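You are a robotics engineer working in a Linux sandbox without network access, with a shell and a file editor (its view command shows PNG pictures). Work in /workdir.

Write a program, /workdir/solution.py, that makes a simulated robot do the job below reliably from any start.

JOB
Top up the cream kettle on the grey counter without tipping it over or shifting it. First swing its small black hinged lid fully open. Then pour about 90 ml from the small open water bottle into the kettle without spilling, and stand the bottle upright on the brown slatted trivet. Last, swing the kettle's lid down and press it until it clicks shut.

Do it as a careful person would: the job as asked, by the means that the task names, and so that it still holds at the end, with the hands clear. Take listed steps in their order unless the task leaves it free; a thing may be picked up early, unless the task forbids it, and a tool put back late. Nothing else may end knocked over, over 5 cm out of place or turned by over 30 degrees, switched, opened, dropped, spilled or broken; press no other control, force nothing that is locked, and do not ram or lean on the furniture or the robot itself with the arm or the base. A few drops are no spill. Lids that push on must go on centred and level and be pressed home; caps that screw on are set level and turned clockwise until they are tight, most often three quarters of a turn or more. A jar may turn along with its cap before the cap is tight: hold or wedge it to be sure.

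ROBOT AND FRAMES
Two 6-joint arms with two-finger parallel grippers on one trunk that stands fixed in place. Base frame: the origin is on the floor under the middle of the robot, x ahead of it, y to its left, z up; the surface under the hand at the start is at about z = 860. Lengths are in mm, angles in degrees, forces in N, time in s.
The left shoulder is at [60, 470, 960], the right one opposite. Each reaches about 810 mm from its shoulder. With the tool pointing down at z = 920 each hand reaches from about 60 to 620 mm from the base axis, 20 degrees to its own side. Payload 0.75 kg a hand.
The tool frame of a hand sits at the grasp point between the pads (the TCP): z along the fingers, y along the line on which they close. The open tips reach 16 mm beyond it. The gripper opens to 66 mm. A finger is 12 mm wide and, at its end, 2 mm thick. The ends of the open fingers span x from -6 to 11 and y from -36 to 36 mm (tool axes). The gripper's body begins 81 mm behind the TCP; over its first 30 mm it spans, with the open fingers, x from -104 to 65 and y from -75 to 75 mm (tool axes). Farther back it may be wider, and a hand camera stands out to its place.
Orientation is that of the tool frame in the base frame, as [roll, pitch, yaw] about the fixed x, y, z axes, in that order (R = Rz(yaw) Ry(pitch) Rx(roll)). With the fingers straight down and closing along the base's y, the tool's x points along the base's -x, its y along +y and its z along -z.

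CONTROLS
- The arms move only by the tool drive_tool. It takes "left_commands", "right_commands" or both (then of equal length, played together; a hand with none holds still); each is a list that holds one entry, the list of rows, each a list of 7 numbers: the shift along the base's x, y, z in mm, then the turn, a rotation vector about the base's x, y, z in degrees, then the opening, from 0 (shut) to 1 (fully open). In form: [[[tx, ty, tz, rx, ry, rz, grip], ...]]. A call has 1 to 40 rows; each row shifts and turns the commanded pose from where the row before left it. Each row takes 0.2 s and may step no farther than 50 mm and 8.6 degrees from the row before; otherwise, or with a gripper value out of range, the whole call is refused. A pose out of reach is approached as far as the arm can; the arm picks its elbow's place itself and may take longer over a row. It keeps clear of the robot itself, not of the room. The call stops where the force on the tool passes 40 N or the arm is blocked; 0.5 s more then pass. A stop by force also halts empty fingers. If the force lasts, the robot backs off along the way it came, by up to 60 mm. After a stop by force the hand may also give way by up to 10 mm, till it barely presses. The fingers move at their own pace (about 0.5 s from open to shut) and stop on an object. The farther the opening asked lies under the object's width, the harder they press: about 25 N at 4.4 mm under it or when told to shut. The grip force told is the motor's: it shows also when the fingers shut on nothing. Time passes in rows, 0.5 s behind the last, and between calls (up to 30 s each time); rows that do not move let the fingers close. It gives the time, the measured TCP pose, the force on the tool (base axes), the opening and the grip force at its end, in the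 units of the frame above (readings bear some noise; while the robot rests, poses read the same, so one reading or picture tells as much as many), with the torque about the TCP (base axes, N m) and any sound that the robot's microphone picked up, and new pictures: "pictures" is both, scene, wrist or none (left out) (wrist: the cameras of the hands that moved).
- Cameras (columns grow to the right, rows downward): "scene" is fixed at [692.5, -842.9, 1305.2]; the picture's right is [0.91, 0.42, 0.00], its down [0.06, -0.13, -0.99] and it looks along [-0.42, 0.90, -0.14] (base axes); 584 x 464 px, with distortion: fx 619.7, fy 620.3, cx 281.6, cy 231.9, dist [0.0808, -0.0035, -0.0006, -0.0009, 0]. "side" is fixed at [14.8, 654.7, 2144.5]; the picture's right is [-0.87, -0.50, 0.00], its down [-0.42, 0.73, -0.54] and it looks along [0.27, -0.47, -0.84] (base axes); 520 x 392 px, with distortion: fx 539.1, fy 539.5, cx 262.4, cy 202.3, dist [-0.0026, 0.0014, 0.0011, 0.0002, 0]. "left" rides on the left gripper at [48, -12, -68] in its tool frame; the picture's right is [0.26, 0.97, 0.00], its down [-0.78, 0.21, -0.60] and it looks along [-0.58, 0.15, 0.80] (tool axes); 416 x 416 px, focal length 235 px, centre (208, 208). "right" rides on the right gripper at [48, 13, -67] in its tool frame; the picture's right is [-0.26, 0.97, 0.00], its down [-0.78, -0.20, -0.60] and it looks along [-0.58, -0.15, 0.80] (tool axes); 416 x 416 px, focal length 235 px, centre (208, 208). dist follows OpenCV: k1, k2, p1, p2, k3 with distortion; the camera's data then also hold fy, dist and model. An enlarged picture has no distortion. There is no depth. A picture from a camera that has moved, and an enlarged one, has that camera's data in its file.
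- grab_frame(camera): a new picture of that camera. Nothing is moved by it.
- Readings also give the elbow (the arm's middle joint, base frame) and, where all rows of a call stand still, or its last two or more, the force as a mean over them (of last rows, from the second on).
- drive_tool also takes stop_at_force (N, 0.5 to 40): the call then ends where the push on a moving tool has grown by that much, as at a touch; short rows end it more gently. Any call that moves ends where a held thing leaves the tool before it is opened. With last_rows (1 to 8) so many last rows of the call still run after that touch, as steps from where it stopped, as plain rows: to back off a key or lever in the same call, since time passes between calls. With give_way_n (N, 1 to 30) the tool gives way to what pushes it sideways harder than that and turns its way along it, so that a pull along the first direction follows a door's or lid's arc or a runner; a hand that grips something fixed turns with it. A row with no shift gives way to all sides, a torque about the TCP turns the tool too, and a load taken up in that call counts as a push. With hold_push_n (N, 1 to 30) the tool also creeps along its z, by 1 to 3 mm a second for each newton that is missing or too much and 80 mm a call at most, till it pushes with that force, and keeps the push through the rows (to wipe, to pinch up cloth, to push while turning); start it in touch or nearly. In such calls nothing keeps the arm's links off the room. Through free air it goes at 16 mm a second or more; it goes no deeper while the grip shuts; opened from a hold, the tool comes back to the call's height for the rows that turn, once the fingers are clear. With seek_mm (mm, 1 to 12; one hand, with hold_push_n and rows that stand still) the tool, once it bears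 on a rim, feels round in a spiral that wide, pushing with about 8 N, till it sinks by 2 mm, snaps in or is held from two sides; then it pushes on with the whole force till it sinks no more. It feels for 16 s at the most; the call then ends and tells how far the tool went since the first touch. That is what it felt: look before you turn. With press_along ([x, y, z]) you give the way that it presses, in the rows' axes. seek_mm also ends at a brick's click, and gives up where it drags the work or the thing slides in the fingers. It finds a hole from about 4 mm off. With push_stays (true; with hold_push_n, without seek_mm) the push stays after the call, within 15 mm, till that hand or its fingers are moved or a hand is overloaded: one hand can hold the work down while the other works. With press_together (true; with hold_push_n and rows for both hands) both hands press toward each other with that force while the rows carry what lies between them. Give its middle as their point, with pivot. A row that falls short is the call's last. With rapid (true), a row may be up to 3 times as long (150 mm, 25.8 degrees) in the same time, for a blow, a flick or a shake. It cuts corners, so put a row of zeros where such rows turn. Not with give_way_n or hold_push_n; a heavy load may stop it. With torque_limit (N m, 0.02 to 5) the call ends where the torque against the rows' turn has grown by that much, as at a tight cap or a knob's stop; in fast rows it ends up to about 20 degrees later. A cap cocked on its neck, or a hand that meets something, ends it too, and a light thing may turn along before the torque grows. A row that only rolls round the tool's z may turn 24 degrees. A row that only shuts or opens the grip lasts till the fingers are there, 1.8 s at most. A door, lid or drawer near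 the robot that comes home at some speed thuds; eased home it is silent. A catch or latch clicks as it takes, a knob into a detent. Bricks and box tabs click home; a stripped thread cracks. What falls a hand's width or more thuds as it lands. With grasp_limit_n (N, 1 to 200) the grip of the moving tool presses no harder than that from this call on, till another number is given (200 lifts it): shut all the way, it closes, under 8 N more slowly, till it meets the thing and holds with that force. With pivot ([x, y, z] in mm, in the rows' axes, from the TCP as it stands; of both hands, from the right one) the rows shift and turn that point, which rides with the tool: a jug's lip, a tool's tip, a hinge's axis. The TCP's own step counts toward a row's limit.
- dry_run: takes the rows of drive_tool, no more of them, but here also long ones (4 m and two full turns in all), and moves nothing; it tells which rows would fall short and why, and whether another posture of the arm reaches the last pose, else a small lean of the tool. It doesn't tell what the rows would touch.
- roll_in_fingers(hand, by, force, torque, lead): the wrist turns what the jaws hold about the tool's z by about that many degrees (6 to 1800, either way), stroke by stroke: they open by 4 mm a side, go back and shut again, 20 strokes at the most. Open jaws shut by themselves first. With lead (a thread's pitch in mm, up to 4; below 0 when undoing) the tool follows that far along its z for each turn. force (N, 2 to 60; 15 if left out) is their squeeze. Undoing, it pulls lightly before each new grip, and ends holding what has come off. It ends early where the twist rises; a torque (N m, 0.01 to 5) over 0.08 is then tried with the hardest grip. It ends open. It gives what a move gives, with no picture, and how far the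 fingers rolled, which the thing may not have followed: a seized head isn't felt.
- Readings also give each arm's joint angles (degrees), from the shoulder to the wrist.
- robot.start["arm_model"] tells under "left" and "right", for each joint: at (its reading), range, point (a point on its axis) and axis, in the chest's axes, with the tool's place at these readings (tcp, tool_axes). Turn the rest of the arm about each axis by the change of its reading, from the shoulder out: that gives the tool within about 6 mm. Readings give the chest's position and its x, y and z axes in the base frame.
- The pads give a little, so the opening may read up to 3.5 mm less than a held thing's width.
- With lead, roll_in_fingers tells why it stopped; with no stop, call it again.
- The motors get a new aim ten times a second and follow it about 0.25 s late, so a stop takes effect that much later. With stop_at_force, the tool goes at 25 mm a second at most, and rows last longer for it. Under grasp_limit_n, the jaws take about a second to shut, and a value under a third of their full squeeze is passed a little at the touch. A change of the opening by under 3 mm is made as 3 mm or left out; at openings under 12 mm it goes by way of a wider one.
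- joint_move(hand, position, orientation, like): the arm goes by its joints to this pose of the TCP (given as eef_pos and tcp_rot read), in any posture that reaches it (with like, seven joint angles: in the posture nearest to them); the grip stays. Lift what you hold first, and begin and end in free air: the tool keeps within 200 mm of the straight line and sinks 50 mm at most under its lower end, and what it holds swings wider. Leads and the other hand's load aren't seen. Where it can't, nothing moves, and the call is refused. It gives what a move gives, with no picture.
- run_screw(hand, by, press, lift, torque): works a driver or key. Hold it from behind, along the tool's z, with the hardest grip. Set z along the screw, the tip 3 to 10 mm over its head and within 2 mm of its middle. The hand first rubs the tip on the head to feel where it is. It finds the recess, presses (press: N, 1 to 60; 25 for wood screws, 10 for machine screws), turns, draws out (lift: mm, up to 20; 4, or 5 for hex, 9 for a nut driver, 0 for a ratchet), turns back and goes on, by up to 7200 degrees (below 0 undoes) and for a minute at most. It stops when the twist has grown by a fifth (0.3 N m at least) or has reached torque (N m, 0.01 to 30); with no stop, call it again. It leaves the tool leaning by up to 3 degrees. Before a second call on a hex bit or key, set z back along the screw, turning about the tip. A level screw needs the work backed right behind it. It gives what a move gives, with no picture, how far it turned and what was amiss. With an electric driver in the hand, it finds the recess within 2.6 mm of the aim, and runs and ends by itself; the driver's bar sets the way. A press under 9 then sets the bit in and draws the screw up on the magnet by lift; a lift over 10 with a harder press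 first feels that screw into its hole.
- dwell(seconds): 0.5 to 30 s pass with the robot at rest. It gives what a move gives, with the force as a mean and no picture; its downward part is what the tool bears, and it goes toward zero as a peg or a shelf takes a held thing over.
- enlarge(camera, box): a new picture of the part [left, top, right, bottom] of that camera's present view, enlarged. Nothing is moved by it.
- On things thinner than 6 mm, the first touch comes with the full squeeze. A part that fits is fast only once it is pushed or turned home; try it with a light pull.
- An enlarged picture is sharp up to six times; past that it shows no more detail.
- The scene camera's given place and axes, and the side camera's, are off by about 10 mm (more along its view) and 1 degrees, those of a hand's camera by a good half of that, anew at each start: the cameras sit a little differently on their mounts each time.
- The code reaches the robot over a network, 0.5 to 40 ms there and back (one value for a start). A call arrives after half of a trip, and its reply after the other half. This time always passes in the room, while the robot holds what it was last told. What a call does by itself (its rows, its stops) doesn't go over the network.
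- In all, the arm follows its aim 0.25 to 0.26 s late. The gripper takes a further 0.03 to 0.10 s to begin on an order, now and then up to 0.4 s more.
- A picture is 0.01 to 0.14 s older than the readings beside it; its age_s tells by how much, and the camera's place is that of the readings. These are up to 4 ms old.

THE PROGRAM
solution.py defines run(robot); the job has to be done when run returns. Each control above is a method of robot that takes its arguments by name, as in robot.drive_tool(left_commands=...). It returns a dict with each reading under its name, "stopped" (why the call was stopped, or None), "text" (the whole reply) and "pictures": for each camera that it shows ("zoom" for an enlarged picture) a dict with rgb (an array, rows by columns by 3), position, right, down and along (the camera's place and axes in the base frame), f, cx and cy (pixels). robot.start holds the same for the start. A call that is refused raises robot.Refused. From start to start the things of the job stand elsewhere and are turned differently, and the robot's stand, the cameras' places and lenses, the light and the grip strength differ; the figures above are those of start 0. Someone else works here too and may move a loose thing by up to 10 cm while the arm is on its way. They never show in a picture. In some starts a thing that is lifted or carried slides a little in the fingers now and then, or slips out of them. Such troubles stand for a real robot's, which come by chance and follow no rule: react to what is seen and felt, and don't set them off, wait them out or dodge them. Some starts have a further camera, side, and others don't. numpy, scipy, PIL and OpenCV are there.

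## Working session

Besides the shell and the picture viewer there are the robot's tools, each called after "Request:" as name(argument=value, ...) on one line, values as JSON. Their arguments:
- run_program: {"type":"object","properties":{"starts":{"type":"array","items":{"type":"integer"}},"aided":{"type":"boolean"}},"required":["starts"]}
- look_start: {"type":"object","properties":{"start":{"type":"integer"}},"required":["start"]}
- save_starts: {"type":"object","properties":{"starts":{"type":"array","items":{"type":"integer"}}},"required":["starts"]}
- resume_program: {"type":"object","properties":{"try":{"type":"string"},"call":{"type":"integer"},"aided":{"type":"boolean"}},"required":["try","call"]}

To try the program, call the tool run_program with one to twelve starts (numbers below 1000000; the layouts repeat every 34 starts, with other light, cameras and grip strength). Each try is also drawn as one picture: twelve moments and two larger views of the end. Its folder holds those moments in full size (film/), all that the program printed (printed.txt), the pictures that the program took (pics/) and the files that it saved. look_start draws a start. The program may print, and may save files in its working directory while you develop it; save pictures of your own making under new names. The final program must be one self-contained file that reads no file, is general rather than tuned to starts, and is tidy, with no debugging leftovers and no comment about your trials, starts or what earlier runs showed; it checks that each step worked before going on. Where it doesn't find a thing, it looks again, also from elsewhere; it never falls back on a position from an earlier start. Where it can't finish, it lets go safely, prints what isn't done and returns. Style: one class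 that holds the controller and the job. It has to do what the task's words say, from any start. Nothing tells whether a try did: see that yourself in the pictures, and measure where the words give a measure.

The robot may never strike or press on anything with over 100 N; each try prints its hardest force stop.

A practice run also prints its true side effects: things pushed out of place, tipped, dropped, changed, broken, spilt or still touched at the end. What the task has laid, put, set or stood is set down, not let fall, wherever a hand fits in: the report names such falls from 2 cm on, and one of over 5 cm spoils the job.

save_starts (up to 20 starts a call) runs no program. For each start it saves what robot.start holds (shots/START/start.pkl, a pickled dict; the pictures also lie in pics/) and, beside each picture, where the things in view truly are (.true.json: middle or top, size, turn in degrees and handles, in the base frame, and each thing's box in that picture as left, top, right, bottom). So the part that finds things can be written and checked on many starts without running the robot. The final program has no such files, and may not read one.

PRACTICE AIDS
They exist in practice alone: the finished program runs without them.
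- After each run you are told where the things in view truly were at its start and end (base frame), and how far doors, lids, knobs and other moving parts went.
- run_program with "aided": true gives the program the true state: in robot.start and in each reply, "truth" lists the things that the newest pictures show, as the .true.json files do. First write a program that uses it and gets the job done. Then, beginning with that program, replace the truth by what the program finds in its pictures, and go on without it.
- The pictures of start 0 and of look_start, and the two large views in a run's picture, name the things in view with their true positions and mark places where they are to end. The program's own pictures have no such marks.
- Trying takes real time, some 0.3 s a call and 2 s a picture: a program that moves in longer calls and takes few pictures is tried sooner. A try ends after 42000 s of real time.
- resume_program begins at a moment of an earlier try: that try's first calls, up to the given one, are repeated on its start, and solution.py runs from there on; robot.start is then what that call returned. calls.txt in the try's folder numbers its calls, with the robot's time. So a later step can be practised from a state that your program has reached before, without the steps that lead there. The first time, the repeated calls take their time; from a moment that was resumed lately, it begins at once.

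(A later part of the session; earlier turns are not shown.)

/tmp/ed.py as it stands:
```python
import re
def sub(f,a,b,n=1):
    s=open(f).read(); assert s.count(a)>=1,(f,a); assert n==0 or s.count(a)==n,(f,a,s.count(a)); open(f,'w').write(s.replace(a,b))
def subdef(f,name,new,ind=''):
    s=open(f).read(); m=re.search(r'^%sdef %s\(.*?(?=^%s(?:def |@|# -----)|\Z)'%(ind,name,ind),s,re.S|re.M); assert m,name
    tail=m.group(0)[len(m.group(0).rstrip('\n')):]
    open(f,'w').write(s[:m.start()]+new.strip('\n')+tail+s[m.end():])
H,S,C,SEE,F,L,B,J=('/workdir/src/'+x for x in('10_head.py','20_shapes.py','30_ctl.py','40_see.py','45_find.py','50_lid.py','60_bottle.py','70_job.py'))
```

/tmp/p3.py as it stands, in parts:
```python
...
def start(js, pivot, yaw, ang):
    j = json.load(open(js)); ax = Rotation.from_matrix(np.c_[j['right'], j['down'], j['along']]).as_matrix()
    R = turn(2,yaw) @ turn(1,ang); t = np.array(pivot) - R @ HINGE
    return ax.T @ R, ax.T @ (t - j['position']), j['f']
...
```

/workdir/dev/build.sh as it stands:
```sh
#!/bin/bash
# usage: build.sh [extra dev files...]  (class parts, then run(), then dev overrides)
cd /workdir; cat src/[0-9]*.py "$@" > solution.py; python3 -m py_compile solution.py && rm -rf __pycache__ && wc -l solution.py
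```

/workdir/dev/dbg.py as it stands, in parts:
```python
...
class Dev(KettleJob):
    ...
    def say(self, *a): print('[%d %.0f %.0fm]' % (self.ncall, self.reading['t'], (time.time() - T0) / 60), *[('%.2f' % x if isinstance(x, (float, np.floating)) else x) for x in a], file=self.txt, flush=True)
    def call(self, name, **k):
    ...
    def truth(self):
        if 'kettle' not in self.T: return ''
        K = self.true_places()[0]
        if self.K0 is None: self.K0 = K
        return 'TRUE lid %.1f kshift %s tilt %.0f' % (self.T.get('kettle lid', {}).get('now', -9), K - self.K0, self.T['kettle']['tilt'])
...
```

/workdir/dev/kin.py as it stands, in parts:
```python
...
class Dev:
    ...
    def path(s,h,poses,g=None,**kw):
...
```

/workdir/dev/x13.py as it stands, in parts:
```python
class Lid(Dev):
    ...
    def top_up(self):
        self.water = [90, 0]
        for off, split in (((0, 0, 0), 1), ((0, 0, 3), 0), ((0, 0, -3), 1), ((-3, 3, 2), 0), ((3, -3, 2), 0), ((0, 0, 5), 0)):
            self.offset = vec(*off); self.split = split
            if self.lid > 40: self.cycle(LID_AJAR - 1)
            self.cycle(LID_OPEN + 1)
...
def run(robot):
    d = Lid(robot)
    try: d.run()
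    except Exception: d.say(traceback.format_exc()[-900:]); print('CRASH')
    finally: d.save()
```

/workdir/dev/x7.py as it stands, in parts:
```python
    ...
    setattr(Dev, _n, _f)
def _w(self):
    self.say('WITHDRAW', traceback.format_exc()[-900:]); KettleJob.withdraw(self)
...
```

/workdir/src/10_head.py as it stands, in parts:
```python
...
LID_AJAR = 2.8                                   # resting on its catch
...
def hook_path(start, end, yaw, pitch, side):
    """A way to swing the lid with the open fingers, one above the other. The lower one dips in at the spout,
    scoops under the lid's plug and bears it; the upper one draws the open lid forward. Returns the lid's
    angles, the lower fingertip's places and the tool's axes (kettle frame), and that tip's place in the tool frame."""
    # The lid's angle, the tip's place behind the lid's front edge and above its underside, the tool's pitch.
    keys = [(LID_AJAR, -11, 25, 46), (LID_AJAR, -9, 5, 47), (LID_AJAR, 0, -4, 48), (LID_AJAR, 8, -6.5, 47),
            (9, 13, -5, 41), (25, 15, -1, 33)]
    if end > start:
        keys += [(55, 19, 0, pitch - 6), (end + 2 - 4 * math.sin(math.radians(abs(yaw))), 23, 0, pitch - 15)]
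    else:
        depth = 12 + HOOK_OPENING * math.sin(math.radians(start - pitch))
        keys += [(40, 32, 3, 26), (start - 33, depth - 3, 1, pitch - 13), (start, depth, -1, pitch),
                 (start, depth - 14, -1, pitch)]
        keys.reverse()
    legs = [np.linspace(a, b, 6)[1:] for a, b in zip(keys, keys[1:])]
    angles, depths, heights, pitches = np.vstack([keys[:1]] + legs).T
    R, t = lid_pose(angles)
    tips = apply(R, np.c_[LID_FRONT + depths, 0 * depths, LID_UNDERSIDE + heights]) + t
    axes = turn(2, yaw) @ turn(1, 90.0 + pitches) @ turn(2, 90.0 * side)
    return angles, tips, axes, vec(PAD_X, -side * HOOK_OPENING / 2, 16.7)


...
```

View /tmp/m.png

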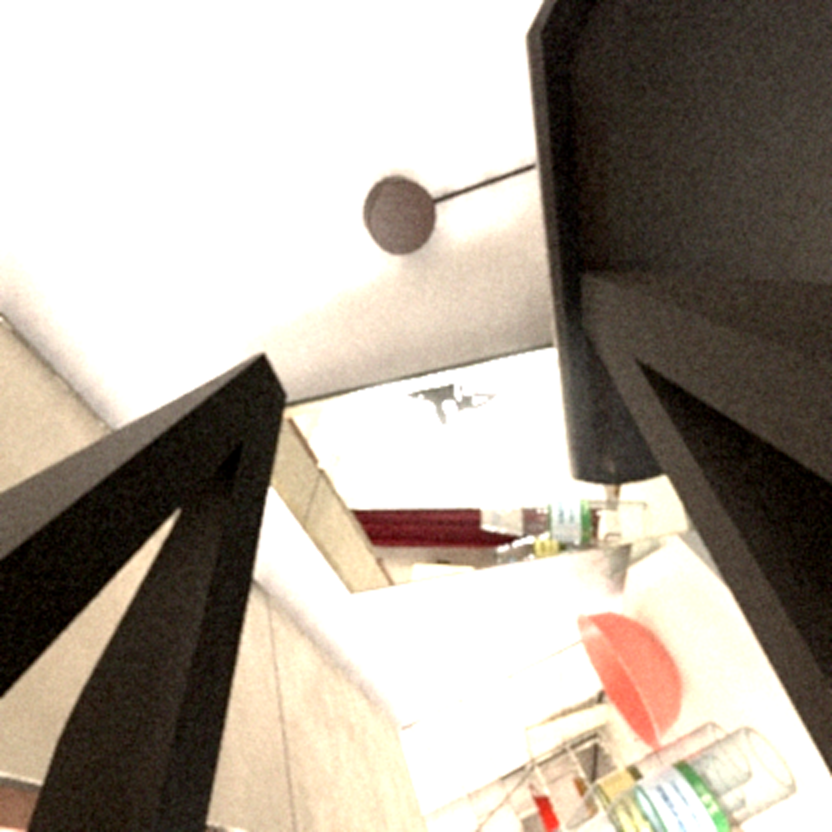

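```bash
cd /workdir; python3 - <<'E'
exec(open('/tmp/ed.py').read())
sub(H,"""[(LID_AJAR, -11, 25, 46), (LID_AJAR, -9, 5, 47), (LID_AJAR, 0, -4, 48), (LID_AJAR, 8, -6.5, 47),
            (9, 13, -5, 41), (25, 15, -1, 33)]""","""[(LID_AJAR, -11, 25, 46), (LID_AJAR, -10, 3, 48), (LID_AJAR, -2, -6, 49), (LID_AJAR, 8, -8, 47),
            (9, 13, -6, 41), (25, 15, -1, 33)]""")
E
cat src/60_bottle.py
```

```text
    # ------------------------------------------------------------ handling the bottle

    def holding(self, hand, held, R, t):
        """Joint angles that bring a bottle, held so, to the poses R, t."""
        R = R @ held[0].T
        return self.solve(hand, t - apply(R, held[1]), R, -1)

    def bottle_pose(self):
        if not self.held:
            return self.resting_pose("bottle")
        hand, R, t = self.held
        p, axes = self.pose(hand)
        return axes @ R, axes @ t + p

    def plan_stand(self, hand, held, foot, picking):
        """Cost and heading of the best way for a hand to hold a bottle that stands at foot."""
        headings = heading(foot - self.shoulder[hand]) + np.arange(-110, 111, 5.0)
        R = turn(2, headings)[:, None]
        way = np.array([(0, 0, 0), (0, 0, 40), (0, 0, 80)]
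                       + ([(-55, 0, 64), (-115, 0, 46)] if picking else [(0, 0, 135)]))
        q = self.holding(hand, held, R, foot + apply(R, way))
        good = self.feasible(q)
        if not good.any():
            return math.inf, None
        q, headings = q[good], headings[good]
        gap = self.clearance(hand, q, FULL_OPENING, skip=("bottle", "arm", "load")).min(1)
        cost = np.where(gap > 12, self.strain(q) + 0.1 * np.abs(q[:, 0, 3]) + np.maximum(25 - gap, 0), math.inf)
        return cost.min(), headings[cost.argmin()]

    def pick(self, hand, pitch):
        """Takes the standing bottle, after a first look from as far back as the arm allows, in case it was
        moved. It barely fits between the fingers, so they go round its neck and slide down from there."""
        held = bottle_grip(pitch)
        facing = self.plan_stand(hand, held, self.bottle_pose()[1], True)[1]
        self.park(OTHER[hand])
        upright = turn(2, facing)
        axes = upright @ held[0].T
        away, standoffs = -direction(facing) - 0.3 * UP, (115, 55)
        neck = self.standing(self.bottle, GRIP_HEIGHT + 80)[1] - axes @ BOTTLE_HOLD
        for far in (150, 170, 190):
            q = self.solve(hand, neck + np.linspace(115, far, 4)[:, None] * away, axes, -1)
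            if self.feasible(q) and self.clearance(hand, q).min() > 20:
                standoffs = (far, 115, 55)
        shift = self.close_in(hand, "bottle", ((GRIP_HEIGHT + 80) * UP, axes, BOTTLE_HOLD, -1), away, standoffs)
        if shift is None:
            return False
        p = self.standing(self.bottle, GRIP_HEIGHT)[1] + shift - axes @ BOTTLE_HOLD
        self.glide(hand, p + 80 * UP, axes, 10, 1.5)
        self.glide(hand, p + 45 * UP, axes, 10, 1.0)
        self.glide(hand, p, axes, 8)
        if not 46 < self.set_opening(hand, 0, grasp_limit_n=BOTTLE_SQUEEZE) < 63:
            self.let_go(hand)
            return False
        now, axes = self.pose(hand)
        self.held = (hand, axes.T @ upright, BOTTLE_HOLD - (GRIP_HEIGHT + now[2] - p[2]) * axes.T @ UP)
        self.glide(hand, now + CARRY_HEIGHT * UP, speed=8)
        self.check_hold()
        return True

    def grip_height(self):
        return (BOTTLE_HOLD - self.held[2]) @ self.held[1][:, 2]

    def slide(self):
        """How far the bottle has slid along its axis since the hold was last noted."""
        hand, R, t = self.held
        width = self.reading[hand + "_opening"]
        if width < 46:
            return np.interp(-width / 2 - 2, -BOTTLE_R[2:-1], BOTTLE_Z[2:-1]) - self.grip_height()
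        axes, eye = self.mount[hand]
        slides = np.arange(80, 160) - self.grip_height()
        score, slide = slide_in_view(self.snapshot(hand), axes.T @ R, axes.T @ (t - eye), slides)
        return slide if score > 0.35 else 0.0

    def check_hold(self):
        """Looks whether the upright bottle has slid in the fingers, and if so raises it again by as much."""
        first = self.grip_height()
        for _ in range(3):
            (hand, R, t), slide = self.held, self.slide()
            if abs(slide) < 5:
                break
            self.held = (hand, R, t - slide * R[:, 2])
            if self.bottle_pose()[1][2] < COUNTER_Z + 2:
                raise Slipped
            self.glide(hand, self.pose(hand)[0] + slide * UP, speed=8)
        return self.grip_height() != first

    def let_go(self, hand):
        """Opens the fingers round the standing bottle and leaves it upward."""
        self.new_place("bottle", np.r_[self.bottle_pose()[1][:2], 0])
        self.held = None
        self.relax(hand)
        self.set_opening(hand, FULL_OPENING, grasp_limit_n=200)
        p = self.pose(hand)[0]
        self.retreat(hand, np.maximum(p, (-999, -999, COUNTER_Z + LIP[1] + 35)))

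    def carry(self, foot, facing):
        """Takes the held bottle, upright, to foot, round what is in the way, and keeps an eye on the hold.
        Returns whether it got there."""
        hand = self.held[0]

        def joints(places):
            return self.holding(hand, self.held[1:], turn(2, places[:, 3]), places[:, :3])

        def between(a, b):
            return np.linspace(a, b, int(np.abs((b - a) / (14, 14, 14, 4)).max()) + 3)

        def fits(a, b):
            places = between(a, b)
            q = joints(places)
            if not (joint_room(q).min() > -2 and np.abs(q[:, 4]).min() > 6 and np.abs(np.diff(q, axis=0)).max() < 25):
                return False
            need = np.minimum.reduce([np.full(len(q), 25.0)] + [
                room - 2 + 0.2 * np.abs(places - end).max(1) for end, room in zip(ends, rooms)])
            return (self.clearance(hand, q, FULL_OPENING, skip=("bottle",)) > need).all()

        def sample_via(place, spread):
            via = place + spread * self.random.normal(size=4) * vec(70, 70, 50 * (spread > 0.7), 30)
            return np.maximum(via, (-999, -999, ends[:, 2].min(), -999))

        self.park(OTHER[hand])
        radial = heading(foot - self.shoulder[hand])
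        for _ in range(6):
            R, t = self.bottle_pose()
            ends = np.array([np.r_[t, radial + wrap(heading(R[:, 0]) - radial)],
                             np.r_[foot, radial + wrap(facing - radial)]])
            rooms = self.clearance(hand, joints(ends), FULL_OPENING, skip=("bottle",))
            waypoints = self.route(*ends, fits, sample_via)
            if waypoints is None:
                break
            path = joints(np.vstack([between(a, b)[1:] for a, b in zip([ends[0]] + waypoints, waypoints)]))
            if not any(bool(self.follow(hand, piece, 18, 4)) | self.check_hold()
                       for piece in np.array_split(path, 1 + len(path) // 12)):
                return True
        return False

    def hover(self, foot):
        """Brings the held bottle over foot, ready to be stood there; returns its heading, or None."""
        facing = self.plan_stand(self.held[0], self.held[1:], foot, False)[1]
        return facing if facing is not None and self.carry(foot + CARRY_HEIGHT * UP, facing) else None

    def put(self, foot):
        """Lowers the held bottle at foot till what is under it takes it over, and lets go."""
        hand, facing = self.held[0], self.hover(foot)
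        if facing is None:
            return False
        R = turn(2, facing)
        descent = foot + np.linspace(CARRY_HEIGHT, 22, 4)[:, None] * UP
        self.follow(hand, self.holding(hand, self.held[1:], R, descent), 10)
        self.check_hold()
        self.settle(hand, self.holding(hand, self.held[1:], R, foot + 20 * UP), 2.0, 3)
        for height in np.arange(16, -25, -3.0):
            q = self.holding(hand, self.held[1:], R, foot + height * UP)
            if self.follow(hand, q, 3, learn=False) and height < 6 or self.bottle_pose()[1][2] - foot[2] > height + 6:
                break
        self.let_go(hand)
        return True

    # ------------------------------------------------------------ pouring

    def measure_water(self, hand):
        """Reads the water's level in the upright bottle from three or more sides, with a free hand."""
        volumes = np.array([water_below(0, level) for level in LEVELS])
        possible = volumes < min(self.water, default=999) + 9
        profiles = []
        for attempt in range(9):
            R, t = self.bottle_pose()
            ahead, elevations = R[:, 0] * bool(self.held), (14, 22, 30)[attempt % 3] + vec(-3, 3)
            if not self.look_at(
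                    hand, t + 45 * UP, (250, 320, 400, 500, 620, 750), elevations, ("bottle",), novelty=0.6,
                    liking=lambda eye: 25 * unit(eye - t) @ ahead - 0.04 * np.linalg.norm(eye - t, axis=1)):
                continue
            view = self.snapshot(hand, t + 104 * UP, 135)
            fit = self.match(view, "bottle", R, t, 22)
            if fit:
                profiles.append(level_scores(view, fit["R"], fit["t"]) * possible)
                level = agreed_level(profiles)
                if level is not None:
                    self.water.append(water_below(0, level))
                    return True
            elif not self.held:
                self.sight(self.snapshot(hand), "bottle")
        return False

    def missing(self):
        """Millilitres still to be poured, by the last measuring."""
        return POUR_ML - self.water[0] + self.water[-1]

    def poured_enough(self):
        return len(self.water) > len(self.tilts) and self.missing() < POUR_TOLERANCE

    def next_tilt(self):
        """The tilt for the next helping: a cautious one at first, then corrected by what the last one gave."""
        error, share = 0.0, 0.55
        for before, after, tilt in zip(self.water, self.water[1:], self.tilts):
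            if tilt is not None:
                error = tilt - pouring_tilt(before, max(before - after, 0.0))
                share = 0.97 if before - after > 12 else max(share, 0.7)
        return min(pouring_tilt(self.water[-1], share * self.missing()) + error, MAX_TILT)

    def plan_pour(self, hand, held):
        """Cost of the best way to pour with a hand, and that way: the aim in the kettle's opening, the
        azimuth and the side."""
        R, t = self.standing(self.kettle)
        offset, azimuth, side = grid((-12, -3, 6), self.kettle[2] + np.arange(-120, 121, 10),
                                     (-100, -90, -78, -66, 66, 78, 90, 100))
        aim = t + RIM_Z * UP + offset[:, None] * R[:, 0]
        tilts = vec(0, 15, 30, 45, 58, 70, 80, 90, 100)
        axes, feet = pour_poses(aim[:, None], azimuth[:, None], side[:, None], tilts)
        q = self.holding(hand, held, axes, feet)
        approach = np.linspace(self.bottle_pose()[1], feet[:, 0], 20)[..., :2]
        detour = 0.03 * np.linalg.norm(approach[-1] - approach[0], axis=1) + 0.25 * np.maximum(
            140 - np.linalg.norm(approach - t[:2], axis=2).min(0), 0)
        good = np.flatnonzero(self.feasible(q))
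        if not len(good):
            return math.inf, None
        gap = self.clearance(hand, q[good], FULL_OPENING, held, skip=("bottle", "arm")).min(1)
        cost = np.where(gap > 8, 2 * self.strain(q[good]) + 2 * np.maximum(18 - gap, 0) + (
            0.3 * np.abs(np.abs(side) - 90) + 0.06 * np.abs(wrap(azimuth - self.kettle[2])) + 0.2 * np.abs(offset + 3)
            + 0.05 * np.abs(q[:, -1, 3]) + detour)[good], math.inf)
        best = good[cost.argmin()]
        return cost.min(), (aim[best], azimuth[best], side[best])

    def tilt(self):
        return math.degrees(math.acos(min(self.bottle_pose()[0][2, 2], 1.0)))

    def tip(self, way, end, spin=4.0):
        """Tilts the held bottle along its way over the kettle; returns whether it got there."""
        for _ in range(2):
            hand, start = self.held[0], self.tilt()
            tilts = np.linspace(start, end, int(abs(end - start) / 3) + 2)[1:]
            path = self.holding(hand, self.held[1:], *pour_poses(*way, tilts))
            if joint_room(path).min() > -4.5 and not self.follow(hand, path, 12, spin):
                return True
        return False

    def pour_helping(self, way, tilt):
        """Tilts the bottle, lets the water run and rights it. The time makes up for a tilt that is a little off."""
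        hand = self.held[0]
        self.tilts.append(None)
        sound = self.tip(way, tilt - 28) and abs(self.slide()) < 12
        if sound and self.tip(way, tilt - 9) and self.tip(way, tilt - 1, 1.5):
            for _ in range(5):
                left = tilt - self.tilt()
                if left < 0.15:
                    break
                q = self.holding(hand, self.held[1:], *pour_poses(*way, vec(tilt - 0.7 * left, tilt)))
                self.send(hand, [self.command[hand] + q[1] - q[0]], 20, 5)
            short = float(np.clip(tilt - self.tilt(), -0.8, 0.25))
            self.tilts[-1] = self.tilt() + short
            self.wait(POUR_TIME * math.exp(short) - 1.5)
        if not any(self.tip(way, 0.0) for _ in range(2)):
            raise Trouble("the arm was held up over the kettle")

    def pour(self):
        """Pours in helpings, as long as the hold is sound and the level in the held bottle can be read."""
        hand, watcher = self.held[0], OTHER[self.held[0]]
        for _ in range(8):
            way = self.plan_pour(hand, self.held[1:])[1]
            if self.poured_enough() or way is None or self.grip_height() > GRIP_HEIGHT + 25:
                return
            planned, height = self.kettle, self.grip_height()
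            if not self.carry(pour_poses(*way, vec(0))[1][0], way[1] + way[2]):
                return
            self.locate(watcher, "kettle")
            self.park(watcher)
            self.check_hold()
            if np.linalg.norm(self.kettle - planned) > 8 or self.grip_height() != height:
                continue
            self.pour_helping(way, self.next_tilt())
            self.check_hold()
            if not self.measure_water(watcher):
                return

    # ------------------------------------------------------------ the bottle's way from hand to hand

    def free_spots(self):
        """Places on the counter between the things, and a cost for what the overview shows at each."""
        xs = self.kettle[0], self.bottle[0], self.trivet[0]
        spots = np.stack(grid(np.arange(min(xs), max(xs) + 30, 30), np.arange(-180, 121, 30), [COUNTER_Z]), -1)
        free = ((self.obstacle_distance(spots + 100 * UP, ("room", "bottle")) > 75)
                & (np.linalg.norm(spots[:, :2] - self.trivet[:2], axis=1) > 145))
        steps = np.arange(-50, 51, 5)
        uv = pixels(self.overview, to_camera(self.overview, spots[:, None] + np.stack(grid(steps, steps, [0]), -1)))
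        grey = np.log(self.overview["images"][0] + 10)
        contrast = np.abs(cv2.GaussianBlur(grey, (0, 0), 1.5) - cv2.GaussianBlur(grey, (0, 0), 6))
        clutter = np.where(in_picture(self.overview, uv), sample(contrast, uv), 0.1).max(1)
        cost = 150 * np.minimum(clutter, 0.2) + 0.02 * np.linalg.norm(spots[:, :2] - self.bottle[:2], axis=1)
        return spots[free], cost[free]

    def plan_leg(self, failed):
        """The next grip on the bottle (hand and pitch), whether to pour with it, and where to stand it.
        Where no one hand does it all, the bottle changes hands on the counter."""
        grips = [(hand, bottle_grip(pitch)) for hand, pitch in product(HANDS, GRIP_PITCHES)]
        spots, clutter = self.free_spots()
        places = np.vstack([self.bottle_pose()[1], spots, self.standing(self.trivet, TRIVET_TOP)[1]])
        take, stand = (np.array([[self.plan_stand(*grip, foot, picking)[0] for foot in places] for grip in grips])
                       for picking in (True, False))
        take += 25 + 30 * np.bincount(failed, minlength=len(grips))[:, None]
        stand[:, 1:-1] += clutter
        to_finish = np.r_[(take + stand[:, -1:]).min(0)[:-1], 0]
        costs = [take[:, :1] + stand + to_finish]
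        if not self.poured_enough():
            pour = np.array([self.plan_pour(*grip)[0] for grip in grips])[:, None]
            to_pour = np.r_[(take + pour + (stand + to_finish).min(1, keepdims=True)).min(0)[:-1], math.inf]
            costs = [take[:, :1] + stand + to_pour, costs[0] + pour]
        pours, grip, place = np.unravel_index(np.argmin(costs), np.shape(costs))
        if np.min(costs) == math.inf:
            raise Trouble("no hand can do it with the bottle where it stands")
        return grip, pours, None if place == len(places) - 1 else places[place]

    def put_on_trivet(self):
        """Stands the held bottle on the trivet, once the free hand has seen that it is still there."""
        for _ in range(3):
            foot = self.standing(self.trivet, TRIVET_TOP)[1]
            if self.hover(foot) is None:
                return False
            self.find_trivet(OTHER[self.held[0]])
            if np.linalg.norm((self.trivet - foot)[:2]) < 20:
                break
        return self.put(foot)

    def do_leg(self, hand, pitch, pours, spot):
        """Picks, pours and puts as planned; returns whether that went well. If not, the bottle goes back."""
        if not self.pick(hand, pitch):
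            return False
        helpings = len(self.tilts)
        if pours:
            self.pour()
        if pours and len(self.tilts) == helpings:
            done = False
        elif spot is None:
            done = self.poured_enough() and self.put_on_trivet()
        else:
            done = self.put(spot)
        if not done and not self.put_aside():
            raise Trouble("the bottle can't be stood anywhere")
        return done

    def put_aside(self):
        """Stands the held bottle where it was taken from, or else on a free spot."""
        spots, cost = self.free_spots()
        return any(self.put(foot) for foot in [self.resting_pose("bottle")[1], *spots[np.argsort(cost)[:4]]])

    def top_up(self):
        self.locate("left", "bottle")
        failed = []
        for _ in range(10):
            if len(self.water) == len(self.tilts) and not any(self.measure_water(hand) for hand in HANDS):
                raise Trouble("the water's level can't be made out")
            grip, pours, spot = self.plan_leg(failed)
            hand = HANDS[grip // len(GRIP_PITCHES)]
            try:
                if not self.do_leg(hand, GRIP_PITCHES[grip % len(GRIP_PITCHES)], pours, spot):
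                    failed.append(grip)
            except Slipped:
                self.let_go(hand)
            self.locate(hand, "bottle")
            self.find_trivet(hand)
            if self.poured_enough() and np.linalg.norm((self.bottle - self.trivet)[:2]) < 30:
                return self.park(hand)
        raise Trouble("the bottle could not be handled")
```

```bash
cd /workdir; cat dev/x7.py; python3 - <<'E'
s=open('/workdir/dev/x13.py').read()
s=s.replace("(((0, 0, 0), 1), ((0, 0, 3), 0), ((0, 0, -3), 1), ((-3, 3, 2), 0), ((3, -3, 2), 0), ((0, 0, 5), 0))","(((3, -3, 2), 0), ((0, 0, -3), 1), ((-3, 3, -2), 0), ((3, 3, 3), 0), ((3, -3, -2), 0), ((0, 0, 4), 0))")
s=s.replace("def _w(self):","""class Full(Dev):
    def note(self, hand, name):
        self.call('grab_frame', camera='scene'); self.say('WORKED', name, self.truth())
    def work_along(self, hand, path, speed):
        super().work_along(hand, path[:14], speed); self.note(hand, 'mid'); super().work_along(hand, path[14:], speed); self.note(hand, 'end')
    def leave_knob(self, hand, *a):
        self.note(hand, 'before leaving'); super().leave_knob(hand, *a)
def _w(self):""")
s=s.replace("d = Lid(robot)","K = [t for t in robot.start['truth'] if t['name'] == 'kettle'][0]\n    d = (Lid if abs(K['yaw']) < 20 and K['centre'][1] < -150 else Full)(robot)")
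open('/workdir/dev/x14.py','w').write(s)
E
dev/build.sh dev/dbg.py dev/x14.py
```

```text
for _n in ('survey', 'open_lid', 'top_up'):
    def _f(self, _g=getattr(Dev, _n)):
        _g(self); self.store()
    setattr(Dev, _n, _f)
def _w(self):
    self.say('WITHDRAW', traceback.format_exc()[-900:]); KettleJob.withdraw(self)
Dev.withdraw = _w
def run(robot):
    d = Dev(robot)
    try: d.run()
    except Exception: d.say(traceback.format_exc()[-900:]); print('CRASH')
    finally: d.save()
2155 solution.py
```

Request:
run_program(starts=[277,283,54,276,52,237], aided=true)

```text
start 277: the program ran to its end; ended at 510 s after 337 calls; force stops 0; side effects: none; picture: runs/036_start277/film.png
truly, at the start (base frame, mm): kettle lid middle [532.0, -242.0, 1059.0], turned to -0.0 degrees (shut 0.0, open 82.0); small water bottle middle [475.0, 46.0, 964.0], turned 9.0 degrees; kettle middle [560.0, -240.0, 958.0], turned 6.0 degrees; metal trivet middle [334.0, 282.0, 864.0], turned 147.0 degrees; paper cup middle [410.0, 500.0, 890.0], turned 0.0 degrees; bottle cap middle [550.0, 635.0, 1159.0], turned -10.0 degrees; plastic beaker middle [550.0, 635.0, 1145.0], turned 5.0 degrees; tall water bottle middle [550.0, 635.0, 1006.0], turned -10.0 degrees; bottle cap middle [585.0, 750.0, 1174.0], turned -40.0 degrees; washing machine power button middle [309.0, 522.0, 760.0], slid to -0.0 (shut 0.0, open 2.0); washing machine start button middle [309.0, 417.0, 760.0], slid to -0.0 (shut 0.0, open 2.0); kettle switch middle [595.0, -333.0, 882.0], turned to -0.0 degrees (shut 0.0, open 14.0); coffee cup middle [576.0, -660.0, 888.0], turned -110.0 degrees; washing machine program dial middle [301.0, 677.0, 776.0], turned to -0.0 degrees (shut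 0.0, open 315.0); grey-capped bottle middle [585.0, 750.0, 1014.0], turned -40.0 degrees; left hot plate heat dial middle [653.0, -485.0, 903.0], turned to 210.0 degrees (shut 210.0, open 0.0)
truly, at the end (base frame, mm): kettle lid middle [570.0, -242.0, 1116.0], turned to 81.7 degrees (shut 0.0, open 82.0); small water bottle middle [475.0, 46.0, 964.0], turned 9.0 degrees; kettle middle [549.0, -245.0, 958.0], turned 5.0 degrees; metal trivet middle [334.0, 282.0, 864.0], turned 147.0 degrees; paper cup middle [410.0, 500.0, 890.0], turned 0.0 degrees; bottle cap middle [550.0, 635.0, 1159.0], turned -10.0 degrees; plastic beaker middle [550.0, 635.0, 1145.0], turned 5.0 degrees; kettle switch middle [581.0, -339.0, 882.0], turned to 0.0 degrees (shut 0.0, open 14.0); tall water bottle middle [550.0, 635.0, 1006.0], turned -10.0 degrees; washing machine power button middle [309.0, 522.0, 760.0], slid to -0.0 (shut 0.0, open 2.0); bottle cap middle [585.0, 750.0, 1174.0], turned -40.0 degrees; tea tin lid middle [825.0, -50.0, 979.0], turned -90.0 degrees; washing machine program dial middle [301.0, 677.0, 776.0], turned to -0.0 degrees (shut 0.0, open 315.0); grey-capped bottle middle [585.0, 750.0, 1014.0], turned -40.0 degrees
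truly, parts that move: kettle lid turns from 0 (shut) to 82 (open) degrees: -0 at the start, -0 to 82 on the way, 81.7 at the end; washing machine power button slides from 0 (shut) to 2 (open) mm: -0 at the start, -0 to -0 on the way, -0 at the end; washing machine start button slides from 0 (shut) to 2 (open) mm: -0 at the start, -0 to -0 on the way, -0 at the end; kettle switch turns from 0 (shut) to 14 (open) degrees: -0 at the start, -0 to -0 on the way, 0 at the end; washing machine program dial turns from 0 (shut) to 315 (open) degrees: -0 at the start, -0 to -0 on the way, -0 at the end; left hot plate heat dial turns from 210 (shut) to 0 (open) degrees: 210 at the start, 210 to 210 on the way, 210 at the end; near wall cupboard door turns from 0 (shut) to 100 (open) degrees: 0 at the start, 0 to 0 on the way, 0 at the end; wide glazed door handle turns from 0 (shut) to 35 (open) degrees: -0 at the start, -0 to -0 on the way, -0 at the end
Done: about 90 ml poured, bottle on the trivet, lid shut.

start 283: the program ran to its end; ended at 384 s after 248 calls; force stops 0; side effects: none; picture: runs/036_start283/film.png
truly, at the start (base frame, mm): kettle lid middle [485.0, -219.0, 1059.0], turned to -0.0 degrees (shut 0.0, open 82.0); small water bottle middle [464.0, 23.0, 964.0], turned 106.0 degrees; kettle middle [512.0, -212.0, 958.0], turned 17.0 degrees; metal trivet middle [336.0, 199.0, 864.0], turned 115.0 degrees; paper cup middle [410.0, 600.0, 890.0], turned 0.0 degrees; bottle cap middle [550.0, 735.0, 1159.0], turned -10.0 degrees; plastic beaker middle [550.0, 735.0, 1145.0], turned 5.0 degrees; coffee cup middle [576.0, -560.0, 888.0], turned -110.0 degrees; washing machine start button middle [309.0, 517.0, 760.0], slid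 to -0.0 (shut 0.0, open 2.0); tall water bottle middle [550.0, 735.0, 1006.0], turned -10.0 degrees; kettle switch middle [563.0, -298.0, 882.0], turned to -0.0 degrees (shut 0.0, open 14.0); coffee pot middle [539.0, -722.0, 918.0], turned -110.0 degrees; washing machine power button middle [309.0, 622.0, 760.0], slid to -0.0 (shut 0.0, open 2.0); bottle cap middle [600.0, 330.0, 867.0], turned 0.0 degrees; left hot plate heat dial middle [653.0, -385.0, 903.0], turned to 210.0 degrees (shut 210.0, open 0.0)
truly, at the end (base frame, mm): kettle lid middle [523.0, -208.0, 1115.0], turned to 74.4 degrees (shut 0.0, open 82.0); small water bottle middle [464.0, 23.0, 964.0], turned 106.0 degrees; kettle middle [510.0, -213.0, 958.0], turned 16.0 degrees; metal trivet middle [336.0, 199.0, 864.0], turned 115.0 degrees; paper cup middle [410.0, 600.0, 890.0], turned 0.0 degrees; bottle cap middle [550.0, 735.0, 1159.0], turned -10.0 degrees; plastic beaker middle [550.0, 735.0, 1145.0], turned 5.0 degrees; coffee cup middle [576.0, -560.0, 888.0], turned -110.0 degrees; tall water bottle middle [550.0, 735.0, 1006.0], turned -10.0 degrees; kettle switch middle [560.0, -299.0, 882.0], turned to 0.0 degrees (shut 0.0, open 14.0); coffee pot middle [539.0, -722.0, 918.0], turned -110.0 degrees; washing machine power button middle [309.0, 622.0, 760.0], slid to -0.0 (shut 0.0, open 2.0); bottle cap middle [600.0, 330.0, 867.0], turned 0.0 degrees; left hot plate heat dial middle [653.0, -385.0, 903.0], turned to 210.0 degrees (shut 210.0, open 0.0)
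truly, parts that move: kettle lid turns from 0 (shut) to 82 (open) degrees: -0 at the start, -0 to 82 on the way, 74.4 at the end; washing machine start button slides from 0 (shut) to 2 (open) mm: -0 at the start, -0 to -0 on the way, -0 at the end; kettle switch turns from 0 (shut) to 14 (open) degrees: -0 at the start, -0 to -0 on the way, 0 at the end; washing machine power button slides from 0 (shut) to 2 (open) mm: -0 at the start, -0 to -0 on the way, -0 at the end; left hot plate heat dial turns from 210 (shut) to 0 (open) degrees: 210 at the start, 210 to 210 on the way, 210 at the end; right hot plate heat dial turns from 210 (shut) to 0 (open) degrees: 210 at the start, 210 to 210 on the way, 210 at the end
Stopped: no hand can swing the lid. Not done: pouring and standing the bottle on the trivet; shutting the lid.

start 54: the program ran to its end; ended at 516 s after 340 calls; force stops 0; side effects: none; picture: runs/036_start54/film.png
truly, at the start (base frame, mm): kettle lid middle [602.0, -180.0, 1059.0], turned to -0.0 degrees (shut 0.0, open 82.0); small water bottle middle [625.0, 3.0, 964.0], turned 108.0 degrees; kettle middle [629.0, -172.0, 958.0], turned 18.0 degrees; metal trivet middle [544.0, 217.0, 864.0], turned 34.0 degrees; paper cup middle [510.0, 500.0, 890.0], turned 0.0 degrees; bottle cap middle [650.0, 635.0, 1159.0], turned -10.0 degrees; plastic beaker middle [650.0, 635.0, 1145.0], turned 5.0 degrees; washing machine power button middle [409.0, 522.0, 760.0], slid to -0.0 (shut 0.0, open 2.0); washing machine start button middle [409.0, 417.0, 760.0], slid to -0.0 (shut 0.0, open 2.0); tall water bottle middle [650.0, 635.0, 1006.0], turned -10.0 degrees; washing machine program dial middle [401.0, 677.0, 776.0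], turned to -0.0 degrees (shut 0.0, open 315.0)
truly, at the end (base frame, mm): kettle lid middle [648.0, -166.0, 1116.0], turned to 81.7 degrees (shut 0.0, open 82.0); small water bottle middle [625.0, 3.0, 964.0], turned 108.0 degrees; kettle middle [628.0, -173.0, 958.0], turned 18.0 degrees; metal trivet middle [544.0, 217.0, 864.0], turned 34.0 degrees; paper cup middle [510.0, 500.0, 890.0], turned 0.0 degrees; bottle cap middle [650.0, 635.0, 1159.0], turned -10.0 degrees; plastic beaker middle [650.0, 635.0, 1145.0], turned 5.0 degrees; tea tin lid middle [925.0, -50.0, 979.0], turned -90.0 degrees; tall water bottle middle [650.0, 635.0, 1006.0], turned -10.0 degrees; left hot plate heat dial middle [753.0, -485.0, 903.0], turned to 210.0 degrees (shut 210.0, open 0.0)
truly, parts that move: kettle lid turns from 0 (shut) to 82 (open) degrees: -0 at the start, -0 to 82 on the way, 81.7 at the end; washing machine power button slides from 0 (shut) to 2 (open) mm: -0 at the start, -0 to -0 on the way, -0 at the end; washing machine start button slides from 0 (shut) to 2 (open) mm: -0 at the start, -0 to -0 on the way, -0 at the end; washing machine program dial turns from 0 (shut) to 315 (open) degrees: -0 at the start, -0 to -0 on the way, -0 at the end; left hot plate heat dial turns from 210 (shut) to 0 (open) degrees: 210 at the start, 210 to 210 on the way, 210 at the end; kettle switch turns from 0 (shut) to 14 (open) degrees: -0 at the start, -0 to -0 on the way, -0 at the end; right hot plate heat dial turns from 210 (shut) to 0 (open) degrees: 210 at the start, 210 to 210 on the way, 210 at the end
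Done: about 90 ml poured, bottle on the trivet, lid shut.

start 276: the program ran to its end; ended at 436 s after 309 calls; force stops 0; side effects: none; picture: runs/036_start276/film.png
truly, at the start (base frame, mm): kettle lid middle [540.0, -237.0, 1059.0], turned to -0.0 degrees (shut 0.0, open 82.0); small water bottle middle [602.0, 7.0, 964.0], turned 88.0 degrees; kettle middle [515.0, -224.0, 958.0], turned 154.0 degrees; metal trivet middle [444.0, 15.0, 864.0], turned 165.0 degrees; bottle cap middle [550.0, 585.0, 1159.0], turned -10.0 degrees; plastic beaker middle [550.0, 585.0, 1145.0], turned 5.0 degrees; paper cup middle [410.0, 450.0, 890.0], turned 0.0 degrees; tall water bottle middle [550.0, 585.0, 1006.0], turned -10.0 degrees; bottle cap middle [585.0, 700.0, 1174.0], turned -40.0 degrees; washing machine power button middle [309.0, 472.0, 760.0], slid to -0.0 (shut 0.0, open 2.0); grey-capped bottle middle [585.0, 700.0, 1014.0], turned -40.0 degrees; washing machine start button middle [309.0, 367.0, 760.0], slid to -0.0 (shut 0.0, open 2.0); washing machine program dial middle [301.0, 627.0, 776.0], turned to -0.0 degrees (shut 0.0, open 315.0); left hot plate heat dial middle [653.0, -535.0, 903.0], turned to 210.0 degrees (shut 210.0, open 0.0)
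truly, at the end (base frame, mm): kettle lid middle [541.0, -240.0, 1059.0], turned to -0.0 degrees (shut 0.0, open 82.0); small water bottle middle [432.0, 28.0, 972.0], turned 121.0 degrees; kettle middle [516.0, -227.0, 958.0], turned 155.0 degrees; metal trivet middle [444.0, 15.0, 864.0], turned 165.0 degrees; bottle cap middle [550.0, 585.0, 1159.0], turned -10.0 degrees; plastic beaker middle [550.0, 585.0, 1145.0], turned 5.0 degrees; paper cup middle [410.0, 450.0, 890.0], turned 0.0 degrees; tall water bottle middle [550.0, 585.0, 1006.0], turned -10.0 degrees; bottle cap middle [585.0, 700.0, 1174.0], turned -40.0 degrees; grey-capped bottle middle [585.0, 700.0, 1014.0], turned -40.0 degrees; washing machine program dial middle [301.0, 627.0, 776.0], turned to -0.0 degrees (shut 0.0, open 315.0); left hot plate heat dial middle [653.0, -535.0, 903.0], turned to 210.0 degrees (shut 210.0, open 0.0)
truly, parts that move: kettle lid turns from 0 (shut) to 82 (open) degrees: -0 at the start, -0 to 82 on the way, -0 at the end; washing machine power button slides from 0 (shut) to 2 (open) mm: -0 at the start, -0 to -0 on the way, -0 at the end; washing machine start button slides from 0 (shut) to 2 (open) mm: -0 at the start, -0 to -0 on the way, -0 at the end; washing machine program dial turns from 0 (shut) to 315 (open) degrees: -0 at the start, -0 to -0 on the way, -0 at the end; left hot plate heat dial turns from 210 (shut) to 0 (open) degrees: 210 at the start, 210 to 210 on the way, 210 at the end; kettle switch turns from 0 (shut) to 14 (open) degrees: -0 at the start, -0 to -0 on the way, 0 at the end; pale wall cupboard door turns from 0 (shut) to 100 (open) degrees: 0 at the start, 0 to 0 on the way, 0 at the end; right hot plate heat dial turns from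 210 (shut) to 0 (open) degrees: 210 at the start, 210 to 210 on the way, 210 at the end
Done: about 90 ml poured, bottle on the trivet, lid shut.

start 52: the program ran to its end; ended at 433 s after 329 calls; force stops 0; side effects: none; picture: runs/036_start52/film.png
truly, at the start (base frame, mm): kettle lid middle [562.0, -55.0, 1059.0], turned to -0.0 degrees (shut 0.0, open 82.0); small water bottle middle [421.0, 60.0, 964.0], turned 141.0 degrees; kettle middle [563.0, -27.0, 958.0], turned 90.0 degrees; metal trivet middle [405.0, 265.0, 864.0], turned -33.0 degrees; paper cup middle [410.0, 550.0, 890.0], turned 0.0 degrees; bottle cap middle [550.0, 685.0, 1159.0], turned -10.0 degrees; plastic beaker middle [550.0, 685.0, 1145.0], turned 5.0 degrees; tall water bottle middle [550.0, 685.0, 1006.0], turned -10.0 degrees; washing machine start button middle [309.0, 467.0, 760.0], slid to -0.0 (shut 0.0, open 2.0); coffee cup middle [576.0, -610.0, 888.0], turned -110.0 degrees; bottle cap middle [585.0, 800.0, 1174.0], turned -40.0 degrees; left hot plate heat dial middle [653.0, -435.0, 903.0], turned to 210.0 degrees (shut 210.0, open 0.0); coffee pot middle [539.0, -772.0, 918.0], turned -110.0 degrees
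truly, at the end (base frame, mm): kettle lid middle [559.0, -59.0, 1059.0], turned to -0.0 degrees (shut 0.0, open 82.0); small water bottle middle [398.0, 263.0, 972.0], turned 158.0 degrees; kettle middle [561.0, -31.0, 958.0], turned 88.0 degrees; metal trivet middle [405.0, 265.0, 864.0], turned -33.0 degrees; paper cup middle [410.0, 550.0, 890.0], turned 0.0 degrees; bottle cap middle [550.0, 685.0, 1159.0], turned -10.0 degrees; plastic beaker middle [550.0, 685.0, 1145.0], turned 5.0 degrees; tall water bottle middle [550.0, 685.0, 1006.0], turned -10.0 degrees; coffee cup middle [576.0, -610.0, 888.0], turned -110.0 degrees; bottle cap middle [585.0, 800.0, 1174.0], turned -40.0 degrees; left hot plate heat dial middle [653.0, -435.0, 903.0], turned to 210.0 degrees (shut 210.0, open 0.0)
truly, parts that move: kettle lid turns from 0 (shut) to 82 (open) degrees: -0 at the start, -0 to 82 on the way, -0 at the end; washing machine start button slides from 0 (shut) to 2 (open) mm: -0 at the start, -0 to -0 on the way, -0 at the end; left hot plate heat dial turns from 210 (shut) to 0 (open) degrees: 210 at the start, 210 to 210 on the way, 210 at the end; kettle switch turns from 0 (shut) to 14 (open) degrees: -0 at the start, -0 to -0 on the way, 0 at the end; right hot plate heat dial turns from 210 (shut) to 0 (open) degrees: 210 at the start, 210 to 210 on the way, 210 at the end; near wall cupboard door turns from 0 (shut) to 100 (open) degrees: 0 at the start, 0 to 0 on the way, 0 at the end; washing machine program dial turns from 0 (shut) to 315 (open) degrees: -0 at the start, -0 to -0 on the way, -0 at the end; pale wall cupboard door turns from 0 (shut) to 100 (open) degrees: 0 at the start, 0 to 0 on the way, 0 at the end
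Done: about 90 ml poured, bottle on the trivet, lid shut.

start 237: the program ran to its end; ended at 396 s after 296 calls; force stops 0; side effects: none; picture: runs/036_start237/film.png
truly, at the start (base frame, mm): kettle lid middle [526.0, -44.0, 1059.0], turned to -0.0 degrees (shut 0.0, open 82.0); small water bottle middle [609.0, 326.0, 964.0], turned -70.0 degrees; kettle middle [535.0, -17.0, 958.0], turned 71.0 degrees; metal trivet middle [354.0, 349.0, 864.0], turned -24.0 degrees; paper cup middle [410.0, 700.0, 890.0], turned 0.0 degrees; coffee pot middle [539.0, -622.0, 918.0], turned -110.0 degrees; coffee cup middle [576.0, -460.0, 888.0], turned -110.0 degrees; wide glazed door handle middle [445.0, -818.0, 994.0], turned to -0.0 degrees (shut 0.0, open 35.0); bottle cap middle [600.0, 430.0, 867.0], turned 0.0 degrees; washing machine start button middle [309.0, 617.0, 760.0], slid to -0.0 (shut 0.0, open 2.0); right hot plate heat dial middle [653.0, -515.0, 903.0], turned to 210.0 degrees (shut 210.0, open 0.0); plastic beaker middle [550.0, 835.0, 1145.0], turned 5.0 degrees
truly, at the end (base frame, mm): kettle lid middle [525.0, -46.0, 1059.0], turned to -0.0 degrees (shut 0.0, open 82.0); small water bottle middle [344.0, 348.0, 972.0], turned -35.0 degrees; kettle middle [535.0, -20.0, 958.0], turned 70.0 degrees; metal trivet middle [354.0, 349.0, 864.0], turned -24.0 degrees; coffee pot middle [539.0, -622.0, 918.0], turned -110.0 degrees; coffee cup middle [576.0, -460.0, 888.0], turned -110.0 degrees; wide glazed door handle middle [445.0, -818.0, 994.0], turned to -0.0 degrees (shut 0.0, open 35.0); bottle cap middle [600.0, 430.0, 867.0], turned 0.0 degrees; right hot plate heat dial middle [653.0, -515.0, 903.0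], turned to 210.0 degrees (shut 210.0, open 0.0)
truly, parts that move: kettle lid turns from 0 (shut) to 82 (open) degrees: -0 at the start, -0 to 82 on the way, -0 at the end; wide glazed door handle turns from 0 (shut) to 35 (open) degrees: -0 at the start, -0 to -0 on the way, -0 at the end; washing machine start button slides from 0 (shut) to 2 (open) mm: -0 at the start, -0 to -0 on the way, -0 at the end; right hot plate heat dial turns from 210 (shut) to 0 (open) degrees: 210 at the start, 210 to 210 on the way, 210 at the end; left hot plate heat dial turns from 210 (shut) to 0 (open) degrees: 210 at the start, 210 to 210 on the way, 210 at the end; kettle switch turns from 0 (shut) to 14 (open) degrees: -0 at the start, -0 to -0 on the way, 0 at the end; near wall cupboard door turns from 0 (shut) to 100 (open) degrees: 0 at the start, 0 to 0 on the way, 0 at the end
Done: about 91 ml poured, bottle on the trivet, lid shut.
```

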